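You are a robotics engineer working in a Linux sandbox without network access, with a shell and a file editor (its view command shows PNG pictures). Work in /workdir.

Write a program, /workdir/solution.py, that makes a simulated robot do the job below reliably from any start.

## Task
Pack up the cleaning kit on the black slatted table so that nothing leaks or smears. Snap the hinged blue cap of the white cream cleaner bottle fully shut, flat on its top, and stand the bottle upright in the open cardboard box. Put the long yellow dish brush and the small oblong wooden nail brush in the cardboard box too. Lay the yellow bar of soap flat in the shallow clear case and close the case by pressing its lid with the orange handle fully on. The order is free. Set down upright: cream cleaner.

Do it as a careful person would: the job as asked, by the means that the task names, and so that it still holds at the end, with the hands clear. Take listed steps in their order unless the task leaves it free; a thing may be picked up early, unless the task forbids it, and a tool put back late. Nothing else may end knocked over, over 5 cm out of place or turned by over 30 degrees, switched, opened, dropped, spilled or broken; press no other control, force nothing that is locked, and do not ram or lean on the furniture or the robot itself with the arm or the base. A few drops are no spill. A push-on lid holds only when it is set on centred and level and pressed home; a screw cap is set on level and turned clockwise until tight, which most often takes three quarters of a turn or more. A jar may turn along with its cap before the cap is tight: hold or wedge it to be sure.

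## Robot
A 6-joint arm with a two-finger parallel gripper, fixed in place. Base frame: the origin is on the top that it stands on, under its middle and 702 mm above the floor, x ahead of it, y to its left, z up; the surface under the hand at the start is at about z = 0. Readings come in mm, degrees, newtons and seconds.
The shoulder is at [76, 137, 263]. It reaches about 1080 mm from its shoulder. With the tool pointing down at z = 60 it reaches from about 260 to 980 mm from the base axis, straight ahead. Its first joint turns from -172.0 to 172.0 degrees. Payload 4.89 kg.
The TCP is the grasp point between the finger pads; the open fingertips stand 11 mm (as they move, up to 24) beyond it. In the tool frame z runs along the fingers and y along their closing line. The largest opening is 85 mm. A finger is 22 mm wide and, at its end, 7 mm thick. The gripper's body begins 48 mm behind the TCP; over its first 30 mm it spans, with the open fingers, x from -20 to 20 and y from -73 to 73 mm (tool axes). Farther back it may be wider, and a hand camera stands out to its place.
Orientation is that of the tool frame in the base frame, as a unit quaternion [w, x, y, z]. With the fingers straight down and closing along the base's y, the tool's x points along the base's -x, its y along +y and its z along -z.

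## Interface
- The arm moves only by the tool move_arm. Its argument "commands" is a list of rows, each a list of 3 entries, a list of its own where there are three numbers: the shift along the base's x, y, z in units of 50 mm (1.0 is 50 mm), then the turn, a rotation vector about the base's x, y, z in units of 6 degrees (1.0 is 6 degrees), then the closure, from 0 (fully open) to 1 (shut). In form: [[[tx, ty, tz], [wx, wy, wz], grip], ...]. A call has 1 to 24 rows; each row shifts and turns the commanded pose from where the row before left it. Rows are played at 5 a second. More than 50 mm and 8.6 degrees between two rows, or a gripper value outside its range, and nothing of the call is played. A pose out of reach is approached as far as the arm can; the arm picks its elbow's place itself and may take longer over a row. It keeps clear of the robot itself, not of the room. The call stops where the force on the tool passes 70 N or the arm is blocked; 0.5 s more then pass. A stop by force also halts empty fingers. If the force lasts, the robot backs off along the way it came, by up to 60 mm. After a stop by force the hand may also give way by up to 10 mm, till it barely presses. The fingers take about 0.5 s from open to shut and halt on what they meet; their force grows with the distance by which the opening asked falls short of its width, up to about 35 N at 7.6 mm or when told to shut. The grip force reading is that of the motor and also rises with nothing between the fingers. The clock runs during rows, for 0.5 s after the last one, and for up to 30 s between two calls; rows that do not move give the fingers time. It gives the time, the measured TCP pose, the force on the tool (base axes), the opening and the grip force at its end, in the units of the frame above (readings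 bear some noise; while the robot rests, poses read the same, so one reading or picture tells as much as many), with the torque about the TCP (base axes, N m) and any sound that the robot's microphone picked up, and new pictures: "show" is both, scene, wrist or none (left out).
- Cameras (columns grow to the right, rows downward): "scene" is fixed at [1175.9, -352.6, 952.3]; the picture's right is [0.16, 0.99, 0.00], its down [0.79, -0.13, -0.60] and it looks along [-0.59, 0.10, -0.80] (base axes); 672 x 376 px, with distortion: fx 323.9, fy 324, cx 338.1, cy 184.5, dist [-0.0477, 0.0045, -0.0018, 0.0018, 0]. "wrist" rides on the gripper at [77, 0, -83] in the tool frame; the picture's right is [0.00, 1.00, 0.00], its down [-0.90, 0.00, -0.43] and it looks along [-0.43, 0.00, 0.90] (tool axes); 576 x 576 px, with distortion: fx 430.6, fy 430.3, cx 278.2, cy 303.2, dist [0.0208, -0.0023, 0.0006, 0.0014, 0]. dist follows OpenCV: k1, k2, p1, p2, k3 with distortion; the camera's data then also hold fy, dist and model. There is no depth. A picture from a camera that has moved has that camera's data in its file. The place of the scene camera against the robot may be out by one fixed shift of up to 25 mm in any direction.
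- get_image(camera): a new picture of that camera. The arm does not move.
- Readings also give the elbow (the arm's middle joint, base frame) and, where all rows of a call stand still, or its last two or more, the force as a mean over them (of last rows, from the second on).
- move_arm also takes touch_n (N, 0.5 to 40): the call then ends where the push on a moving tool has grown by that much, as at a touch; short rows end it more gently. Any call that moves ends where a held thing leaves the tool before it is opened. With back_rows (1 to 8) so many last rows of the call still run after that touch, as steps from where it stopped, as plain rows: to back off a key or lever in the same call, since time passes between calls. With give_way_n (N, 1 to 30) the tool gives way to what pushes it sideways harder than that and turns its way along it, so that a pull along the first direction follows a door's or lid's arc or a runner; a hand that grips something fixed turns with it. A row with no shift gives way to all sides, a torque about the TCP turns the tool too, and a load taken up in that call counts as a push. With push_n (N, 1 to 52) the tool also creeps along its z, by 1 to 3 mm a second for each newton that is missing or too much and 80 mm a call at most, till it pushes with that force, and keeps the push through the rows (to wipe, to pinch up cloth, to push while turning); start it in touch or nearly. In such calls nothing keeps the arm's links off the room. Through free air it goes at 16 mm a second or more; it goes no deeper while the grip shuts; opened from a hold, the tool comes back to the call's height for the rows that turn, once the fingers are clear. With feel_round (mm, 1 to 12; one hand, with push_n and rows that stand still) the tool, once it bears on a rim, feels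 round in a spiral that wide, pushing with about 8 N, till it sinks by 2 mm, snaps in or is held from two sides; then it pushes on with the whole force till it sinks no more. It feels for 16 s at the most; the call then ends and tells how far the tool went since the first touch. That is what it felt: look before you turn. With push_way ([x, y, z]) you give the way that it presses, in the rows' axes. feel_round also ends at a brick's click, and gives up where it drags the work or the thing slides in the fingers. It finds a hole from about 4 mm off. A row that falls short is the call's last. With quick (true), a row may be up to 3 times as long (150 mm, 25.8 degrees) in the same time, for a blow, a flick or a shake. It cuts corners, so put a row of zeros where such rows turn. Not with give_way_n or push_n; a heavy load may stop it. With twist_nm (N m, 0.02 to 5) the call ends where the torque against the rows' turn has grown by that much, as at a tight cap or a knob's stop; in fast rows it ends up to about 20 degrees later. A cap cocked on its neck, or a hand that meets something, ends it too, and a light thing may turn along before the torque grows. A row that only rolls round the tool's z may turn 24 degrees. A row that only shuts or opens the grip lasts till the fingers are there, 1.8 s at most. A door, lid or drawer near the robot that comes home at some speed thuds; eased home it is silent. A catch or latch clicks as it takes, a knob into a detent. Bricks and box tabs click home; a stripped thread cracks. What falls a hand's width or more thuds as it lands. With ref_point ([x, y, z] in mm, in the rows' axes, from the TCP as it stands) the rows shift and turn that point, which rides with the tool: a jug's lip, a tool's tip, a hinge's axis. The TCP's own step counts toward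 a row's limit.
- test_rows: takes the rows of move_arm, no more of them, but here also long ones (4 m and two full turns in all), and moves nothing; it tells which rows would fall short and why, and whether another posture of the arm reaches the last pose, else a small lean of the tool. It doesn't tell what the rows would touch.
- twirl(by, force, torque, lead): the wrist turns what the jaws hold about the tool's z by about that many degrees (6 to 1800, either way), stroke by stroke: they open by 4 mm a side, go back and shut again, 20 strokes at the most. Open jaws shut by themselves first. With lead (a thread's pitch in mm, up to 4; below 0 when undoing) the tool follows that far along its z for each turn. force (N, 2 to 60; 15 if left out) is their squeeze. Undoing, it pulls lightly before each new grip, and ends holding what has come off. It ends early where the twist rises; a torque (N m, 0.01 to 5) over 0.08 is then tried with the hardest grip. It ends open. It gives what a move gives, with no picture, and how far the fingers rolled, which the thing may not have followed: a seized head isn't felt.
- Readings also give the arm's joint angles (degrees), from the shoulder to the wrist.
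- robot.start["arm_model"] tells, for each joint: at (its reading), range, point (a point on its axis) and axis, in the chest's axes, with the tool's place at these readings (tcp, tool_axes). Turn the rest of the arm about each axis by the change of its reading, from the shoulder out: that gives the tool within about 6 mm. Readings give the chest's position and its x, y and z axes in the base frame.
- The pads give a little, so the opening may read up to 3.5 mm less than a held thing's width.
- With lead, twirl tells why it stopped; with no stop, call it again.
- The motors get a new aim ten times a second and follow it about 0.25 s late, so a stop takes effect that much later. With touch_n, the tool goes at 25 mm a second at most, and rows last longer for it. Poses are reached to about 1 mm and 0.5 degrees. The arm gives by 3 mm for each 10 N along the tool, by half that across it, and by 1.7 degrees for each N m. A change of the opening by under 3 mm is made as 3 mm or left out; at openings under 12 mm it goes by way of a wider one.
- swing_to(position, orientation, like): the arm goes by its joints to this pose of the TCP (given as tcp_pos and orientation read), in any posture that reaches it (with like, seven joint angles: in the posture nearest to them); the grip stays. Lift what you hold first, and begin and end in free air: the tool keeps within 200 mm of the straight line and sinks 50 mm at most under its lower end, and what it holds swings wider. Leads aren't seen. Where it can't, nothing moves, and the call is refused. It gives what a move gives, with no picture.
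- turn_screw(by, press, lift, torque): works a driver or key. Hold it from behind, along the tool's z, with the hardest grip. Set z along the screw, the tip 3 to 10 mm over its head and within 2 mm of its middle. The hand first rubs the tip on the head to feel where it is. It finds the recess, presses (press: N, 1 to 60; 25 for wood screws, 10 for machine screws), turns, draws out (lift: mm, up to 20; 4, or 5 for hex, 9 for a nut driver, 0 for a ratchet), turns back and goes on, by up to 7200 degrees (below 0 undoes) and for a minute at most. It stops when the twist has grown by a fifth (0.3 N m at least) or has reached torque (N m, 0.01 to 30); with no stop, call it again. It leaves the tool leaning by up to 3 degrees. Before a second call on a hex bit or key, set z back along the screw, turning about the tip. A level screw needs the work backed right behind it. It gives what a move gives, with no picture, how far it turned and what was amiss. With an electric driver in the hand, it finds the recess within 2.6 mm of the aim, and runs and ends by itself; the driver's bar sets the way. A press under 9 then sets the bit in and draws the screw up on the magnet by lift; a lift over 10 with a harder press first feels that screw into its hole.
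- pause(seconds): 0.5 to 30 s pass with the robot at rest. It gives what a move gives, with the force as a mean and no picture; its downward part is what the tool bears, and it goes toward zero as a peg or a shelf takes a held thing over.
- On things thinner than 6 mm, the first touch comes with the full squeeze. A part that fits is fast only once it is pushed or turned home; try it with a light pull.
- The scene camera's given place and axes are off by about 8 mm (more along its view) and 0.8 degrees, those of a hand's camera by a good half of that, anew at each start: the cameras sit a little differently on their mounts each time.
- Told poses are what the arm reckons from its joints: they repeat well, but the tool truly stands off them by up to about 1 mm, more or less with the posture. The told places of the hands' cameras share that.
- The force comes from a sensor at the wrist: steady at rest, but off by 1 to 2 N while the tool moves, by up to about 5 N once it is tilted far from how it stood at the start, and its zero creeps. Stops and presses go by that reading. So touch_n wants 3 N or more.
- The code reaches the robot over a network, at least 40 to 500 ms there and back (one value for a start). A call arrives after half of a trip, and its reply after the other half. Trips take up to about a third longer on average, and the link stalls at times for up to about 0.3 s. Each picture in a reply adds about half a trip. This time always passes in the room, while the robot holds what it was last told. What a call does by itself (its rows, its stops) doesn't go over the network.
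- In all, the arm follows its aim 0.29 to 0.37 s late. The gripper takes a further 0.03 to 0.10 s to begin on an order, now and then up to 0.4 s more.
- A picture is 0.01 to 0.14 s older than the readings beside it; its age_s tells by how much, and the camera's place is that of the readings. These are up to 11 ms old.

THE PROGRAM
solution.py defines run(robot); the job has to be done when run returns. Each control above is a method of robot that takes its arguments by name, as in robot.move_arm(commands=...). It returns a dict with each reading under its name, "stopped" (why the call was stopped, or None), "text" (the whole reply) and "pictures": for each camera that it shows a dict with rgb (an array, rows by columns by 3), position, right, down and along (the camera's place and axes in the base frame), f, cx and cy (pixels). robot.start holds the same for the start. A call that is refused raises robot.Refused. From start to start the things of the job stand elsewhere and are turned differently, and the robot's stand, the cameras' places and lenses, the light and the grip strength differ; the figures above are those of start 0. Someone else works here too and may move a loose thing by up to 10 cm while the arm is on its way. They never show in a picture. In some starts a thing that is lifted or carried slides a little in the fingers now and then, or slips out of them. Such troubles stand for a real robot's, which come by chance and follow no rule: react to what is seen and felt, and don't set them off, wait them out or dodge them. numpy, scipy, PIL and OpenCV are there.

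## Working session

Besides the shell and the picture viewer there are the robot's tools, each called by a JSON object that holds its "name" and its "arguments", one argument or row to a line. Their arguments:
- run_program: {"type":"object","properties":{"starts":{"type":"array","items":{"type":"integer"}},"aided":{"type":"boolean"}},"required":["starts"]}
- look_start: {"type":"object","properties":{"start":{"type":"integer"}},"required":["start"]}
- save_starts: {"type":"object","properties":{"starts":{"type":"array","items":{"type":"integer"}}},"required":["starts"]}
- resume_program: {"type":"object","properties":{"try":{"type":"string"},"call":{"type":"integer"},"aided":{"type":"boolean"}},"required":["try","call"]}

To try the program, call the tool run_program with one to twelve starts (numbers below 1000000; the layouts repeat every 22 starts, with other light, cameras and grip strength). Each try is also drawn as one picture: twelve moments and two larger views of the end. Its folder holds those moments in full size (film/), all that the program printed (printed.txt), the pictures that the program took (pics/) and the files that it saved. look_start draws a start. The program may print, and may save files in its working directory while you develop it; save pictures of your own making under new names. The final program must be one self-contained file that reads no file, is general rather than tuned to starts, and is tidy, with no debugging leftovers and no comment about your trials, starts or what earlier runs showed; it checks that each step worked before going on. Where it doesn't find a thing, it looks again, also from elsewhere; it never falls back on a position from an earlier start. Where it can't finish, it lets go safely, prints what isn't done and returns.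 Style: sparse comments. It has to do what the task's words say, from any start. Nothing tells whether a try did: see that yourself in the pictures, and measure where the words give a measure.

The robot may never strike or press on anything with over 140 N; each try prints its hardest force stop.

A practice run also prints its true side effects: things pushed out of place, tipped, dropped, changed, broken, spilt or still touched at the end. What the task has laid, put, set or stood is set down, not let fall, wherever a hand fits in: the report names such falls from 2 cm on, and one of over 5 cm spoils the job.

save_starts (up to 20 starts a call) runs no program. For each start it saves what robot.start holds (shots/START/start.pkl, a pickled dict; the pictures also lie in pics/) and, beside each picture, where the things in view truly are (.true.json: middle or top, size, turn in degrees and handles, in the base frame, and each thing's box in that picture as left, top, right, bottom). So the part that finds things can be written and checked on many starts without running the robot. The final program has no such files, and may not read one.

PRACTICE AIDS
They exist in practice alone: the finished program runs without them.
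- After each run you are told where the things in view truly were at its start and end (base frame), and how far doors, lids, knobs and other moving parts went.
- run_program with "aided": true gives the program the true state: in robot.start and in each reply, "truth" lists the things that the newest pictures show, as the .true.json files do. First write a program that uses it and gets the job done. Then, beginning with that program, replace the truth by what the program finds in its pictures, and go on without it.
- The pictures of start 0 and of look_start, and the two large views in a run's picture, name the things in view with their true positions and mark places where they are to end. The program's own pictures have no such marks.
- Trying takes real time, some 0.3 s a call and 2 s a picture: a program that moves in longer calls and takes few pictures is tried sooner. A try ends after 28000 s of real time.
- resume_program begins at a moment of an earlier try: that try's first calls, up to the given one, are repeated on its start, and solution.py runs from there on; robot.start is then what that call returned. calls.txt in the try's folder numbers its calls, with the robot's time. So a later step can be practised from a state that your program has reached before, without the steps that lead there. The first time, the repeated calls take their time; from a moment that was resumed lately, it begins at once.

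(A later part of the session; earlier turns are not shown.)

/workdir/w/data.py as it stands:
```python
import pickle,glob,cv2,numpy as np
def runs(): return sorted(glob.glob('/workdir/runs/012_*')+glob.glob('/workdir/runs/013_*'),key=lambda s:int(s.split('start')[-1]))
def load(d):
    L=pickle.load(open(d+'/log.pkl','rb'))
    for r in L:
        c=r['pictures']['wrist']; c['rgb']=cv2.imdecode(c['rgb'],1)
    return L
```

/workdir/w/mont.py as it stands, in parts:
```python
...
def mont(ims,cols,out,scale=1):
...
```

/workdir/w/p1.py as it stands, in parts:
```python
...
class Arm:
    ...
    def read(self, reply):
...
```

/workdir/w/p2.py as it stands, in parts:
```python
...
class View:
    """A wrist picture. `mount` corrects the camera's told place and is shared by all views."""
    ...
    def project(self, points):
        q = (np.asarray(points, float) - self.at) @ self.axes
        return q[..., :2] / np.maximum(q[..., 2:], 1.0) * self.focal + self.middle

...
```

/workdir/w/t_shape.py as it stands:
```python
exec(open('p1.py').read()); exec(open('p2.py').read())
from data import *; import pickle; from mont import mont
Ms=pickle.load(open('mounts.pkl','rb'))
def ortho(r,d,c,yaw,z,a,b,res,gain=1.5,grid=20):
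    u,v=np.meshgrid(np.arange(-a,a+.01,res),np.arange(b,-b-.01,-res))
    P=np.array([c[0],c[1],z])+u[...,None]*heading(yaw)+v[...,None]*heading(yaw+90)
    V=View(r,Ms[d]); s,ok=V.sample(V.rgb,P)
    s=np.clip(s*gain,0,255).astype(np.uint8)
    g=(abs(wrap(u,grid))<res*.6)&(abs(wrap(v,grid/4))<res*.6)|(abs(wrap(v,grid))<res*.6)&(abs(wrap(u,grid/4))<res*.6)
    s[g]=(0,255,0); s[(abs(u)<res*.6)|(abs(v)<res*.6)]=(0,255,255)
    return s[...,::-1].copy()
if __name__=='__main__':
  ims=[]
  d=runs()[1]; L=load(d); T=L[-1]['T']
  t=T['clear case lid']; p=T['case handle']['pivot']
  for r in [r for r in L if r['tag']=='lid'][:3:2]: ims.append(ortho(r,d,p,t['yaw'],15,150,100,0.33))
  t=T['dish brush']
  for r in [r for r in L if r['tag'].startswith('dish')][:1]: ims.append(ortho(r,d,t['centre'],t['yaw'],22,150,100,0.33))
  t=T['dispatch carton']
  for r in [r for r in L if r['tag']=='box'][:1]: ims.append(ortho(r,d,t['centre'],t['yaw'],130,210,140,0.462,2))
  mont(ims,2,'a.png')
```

View /workdir/w/a.png

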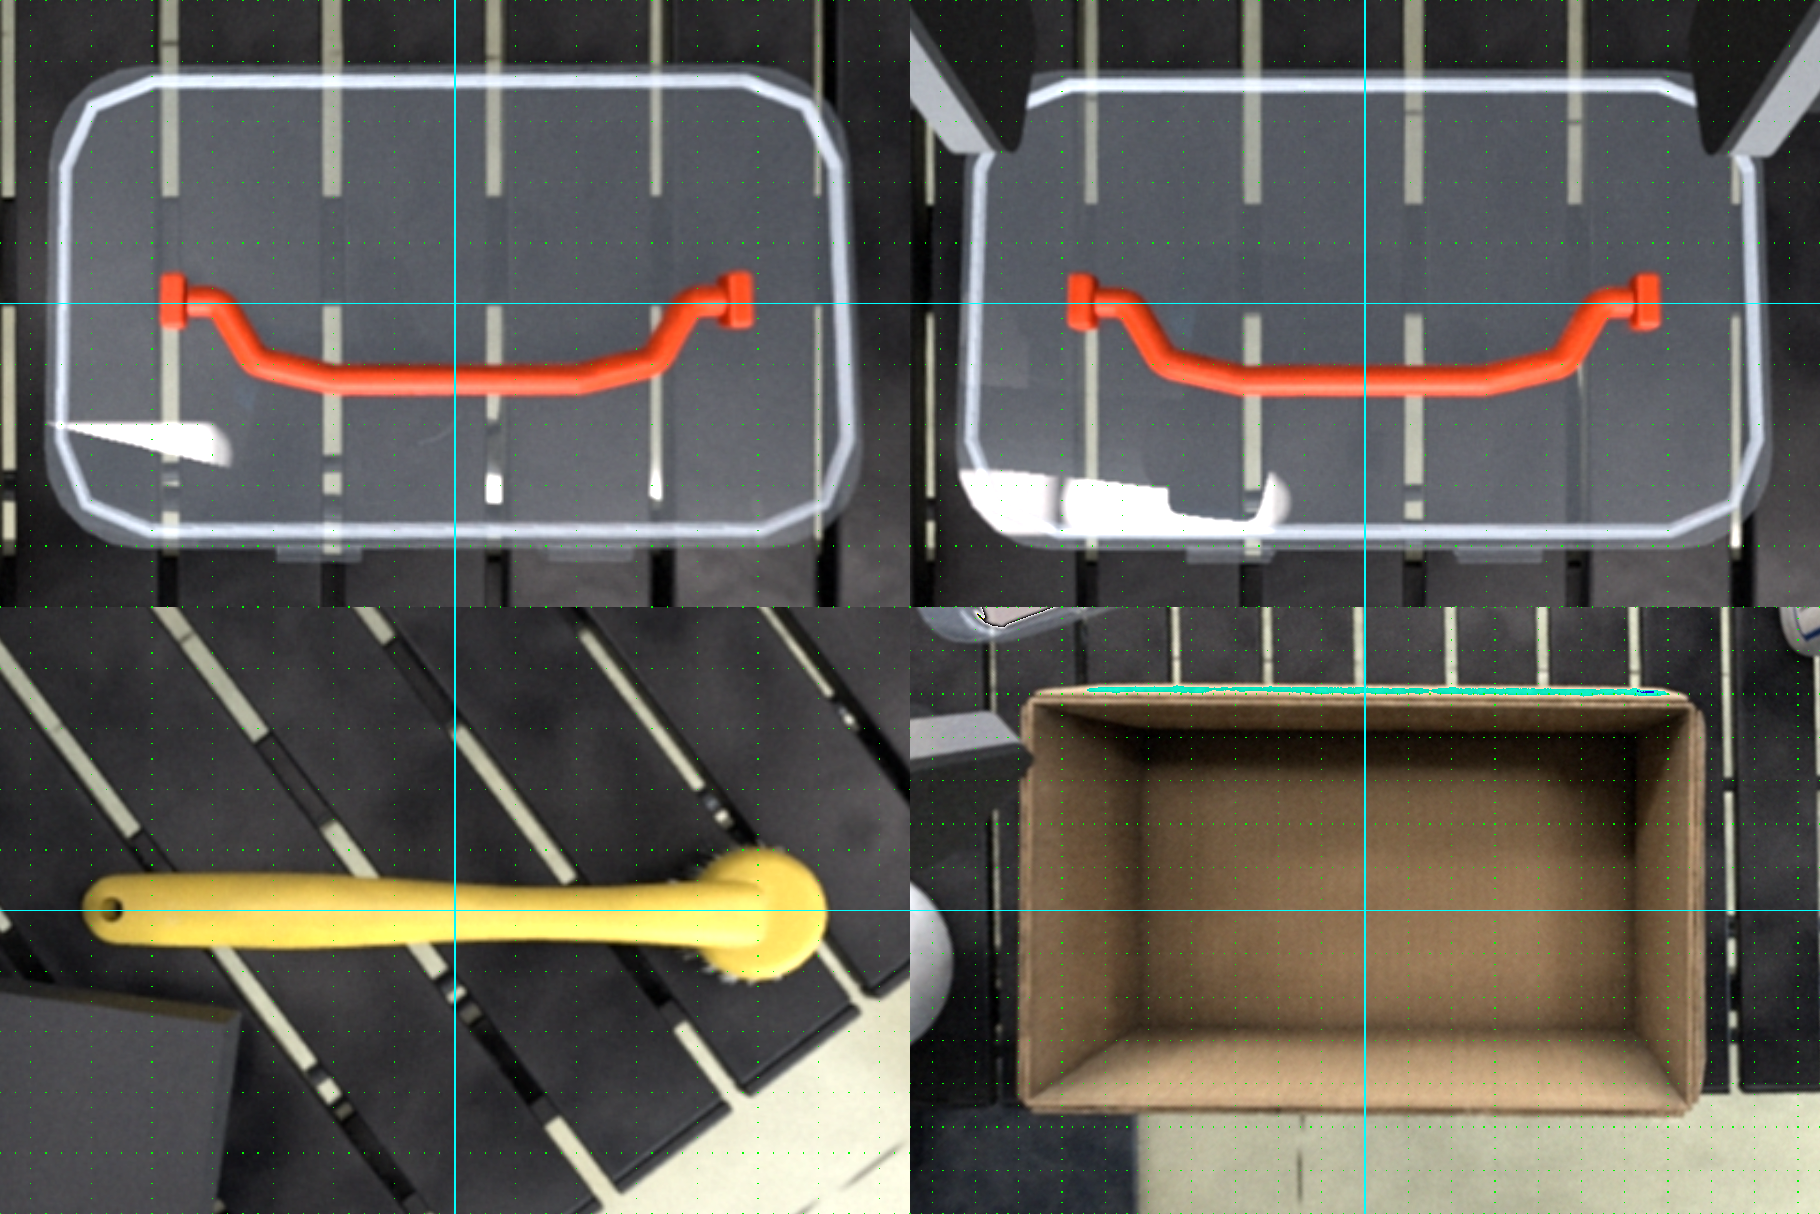

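```bash
cd /workdir/w && python - <<'EOF'
import json,glob,collections
S=collections.defaultdict(collections.Counter)
for f in glob.glob('/workdir/shots/*/pics/*.true.json'):
    j=json.load(open(f)); j=j if isinstance(j,list) else j.get('things',j)
    for t in j:
        if t['name'] in('dispatch carton','clear case','dish brush','nail brush','bar of soap','cream cleaner','clear case lid','utensil crock'): S[t['name']][tuple(t.get('size',()))]+=1
        if t['name']=='cream cleaner flip lid': S['flip'][t['now']]+=1
for k,v in S.items(): print(k,dict(v))
import pickle,numpy as np
from scipy.spatial.transform import Rotation
for i in range(0,40,4):
    r=pickle.load(open(f'/workdir/shots/{i}/start.pkl','rb')); p=r['pictures']['wrist']
    w,x,y,z=r['orientation']; R=Rotation.from_quat([x,y,z,w]).as_matrix()
    print(i,np.round((np.array(p['position'])-r['tcp_pos'])@R,1),np.round(np.array(p['along'])@R,3),p['f'],p['cx'],p['rgb'].shape,r['tcp_pos'],r['chest position'])
EOF
cat > t_shape2.py <<'EOF'
exec(open('t_shape.py').read().split("if __name__")[0])
ims=[]
for d in runs()[:12:2]:
    L=load(d); T=L[-1]['T']
    for r in [r for r in L if r['tag'].startswith('bottle')]:
        V=View(r,Ms[d]); c=V.project([*T['cream cleaner']['centre'][:2],207]).astype(int)
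        im=cv2.getRectSubPix(V.rgb,(240,240),(float(c[0]),float(c[1])))
        ims.append(cv2.resize(im[...,::-1],None,fx=1.3,fy=1.3))
mont(ims,4,'a.png')
EOF
python t_shape2.py
```

```text
flip {110.0: 80}
cream cleaner {(80.0, 46.0, 205.0): 80}
dish brush {(250.0, 50.0, 39.0): 80}
dispatch carton {(348.0, 227.0, 130.0): 80}
nail brush {(95.0, 36.0, 34.0): 80}
bar of soap {(87.0, 57.0, 30.0): 80}
clear case {(249.0, 139.0): 80, (265.0, 155.0, 34.0): 80}
clear case lid {(274.0, 168.0, 26.0): 2}
0 [ 76.9  -0.3 -82.7] [-0.431 -0.001  0.902] 430.6 278.2 (576, 576, 3) [492.2, 83.2, 377.5] [0.0, -0.0, 263.0]
4 [ 77.1  -0.1 -82.3] [-0.432 -0.001  0.902] 430.6 278.2 (576, 576, 3) [457.7, -120.7, 404.3] [0.1, 0.1, 263.0]
8 [ 76.8  -0.4 -82.3] [-0.428  0.001  0.904] 430.6 278.2 (576, 576, 3) [523.0, -50.5, 389.3] [0.1, 0.1, 263.0]
12 [ 76.9  -0.  -82.5] [-0.43  -0.002  0.903] 430.6 278.2 (576, 576, 3) [419.6, -438.4, 448.7] [-0.0, -0.1, 262.9]
16 [ 76.6  -0.2 -82.7] [-0.43   0.001  0.903] 430.6 278.2 (576, 576, 3) [499.3, -255.4, 458.8] [-0.0, 0.2, 263.1]
20 [ 76.8  -0.4 -82.5] [-0.431  0.001  0.902] 430.6 278.2 (576, 576, 3) [518.4, -156.3, 379.0] [-0.1, 0.0, 262.9]
24 [ 77.   -0.1 -82.2] [-0.431 -0.001  0.902] 430.6 278.2 (576, 576, 3) [420.1, -139.0, 380.5] [-0.0, -0.1, 263.0]
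28 [ 77.2  -0.6 -82.3] [-0.431 -0.001  0.902] 430.6 278.2 (576, 576, 3) [417.6, -373.6, 463.4] [-0.0, -0.2, 262.8]
32 [ 77.   -0.3 -82.5] [-0.43  -0.     0.903] 430.6 278.2 (576, 576, 3) [487.2, 86.9, 475.6] [0.1, 0.1, 263.0]
36 [ 77.   -0.5 -82.7] [-0.431 -0.001  0.902] 430.6 278.2 (576, 576, 3) [453.6, -9.7, 457.7] [-0.0, 0.0, 263.0]
```

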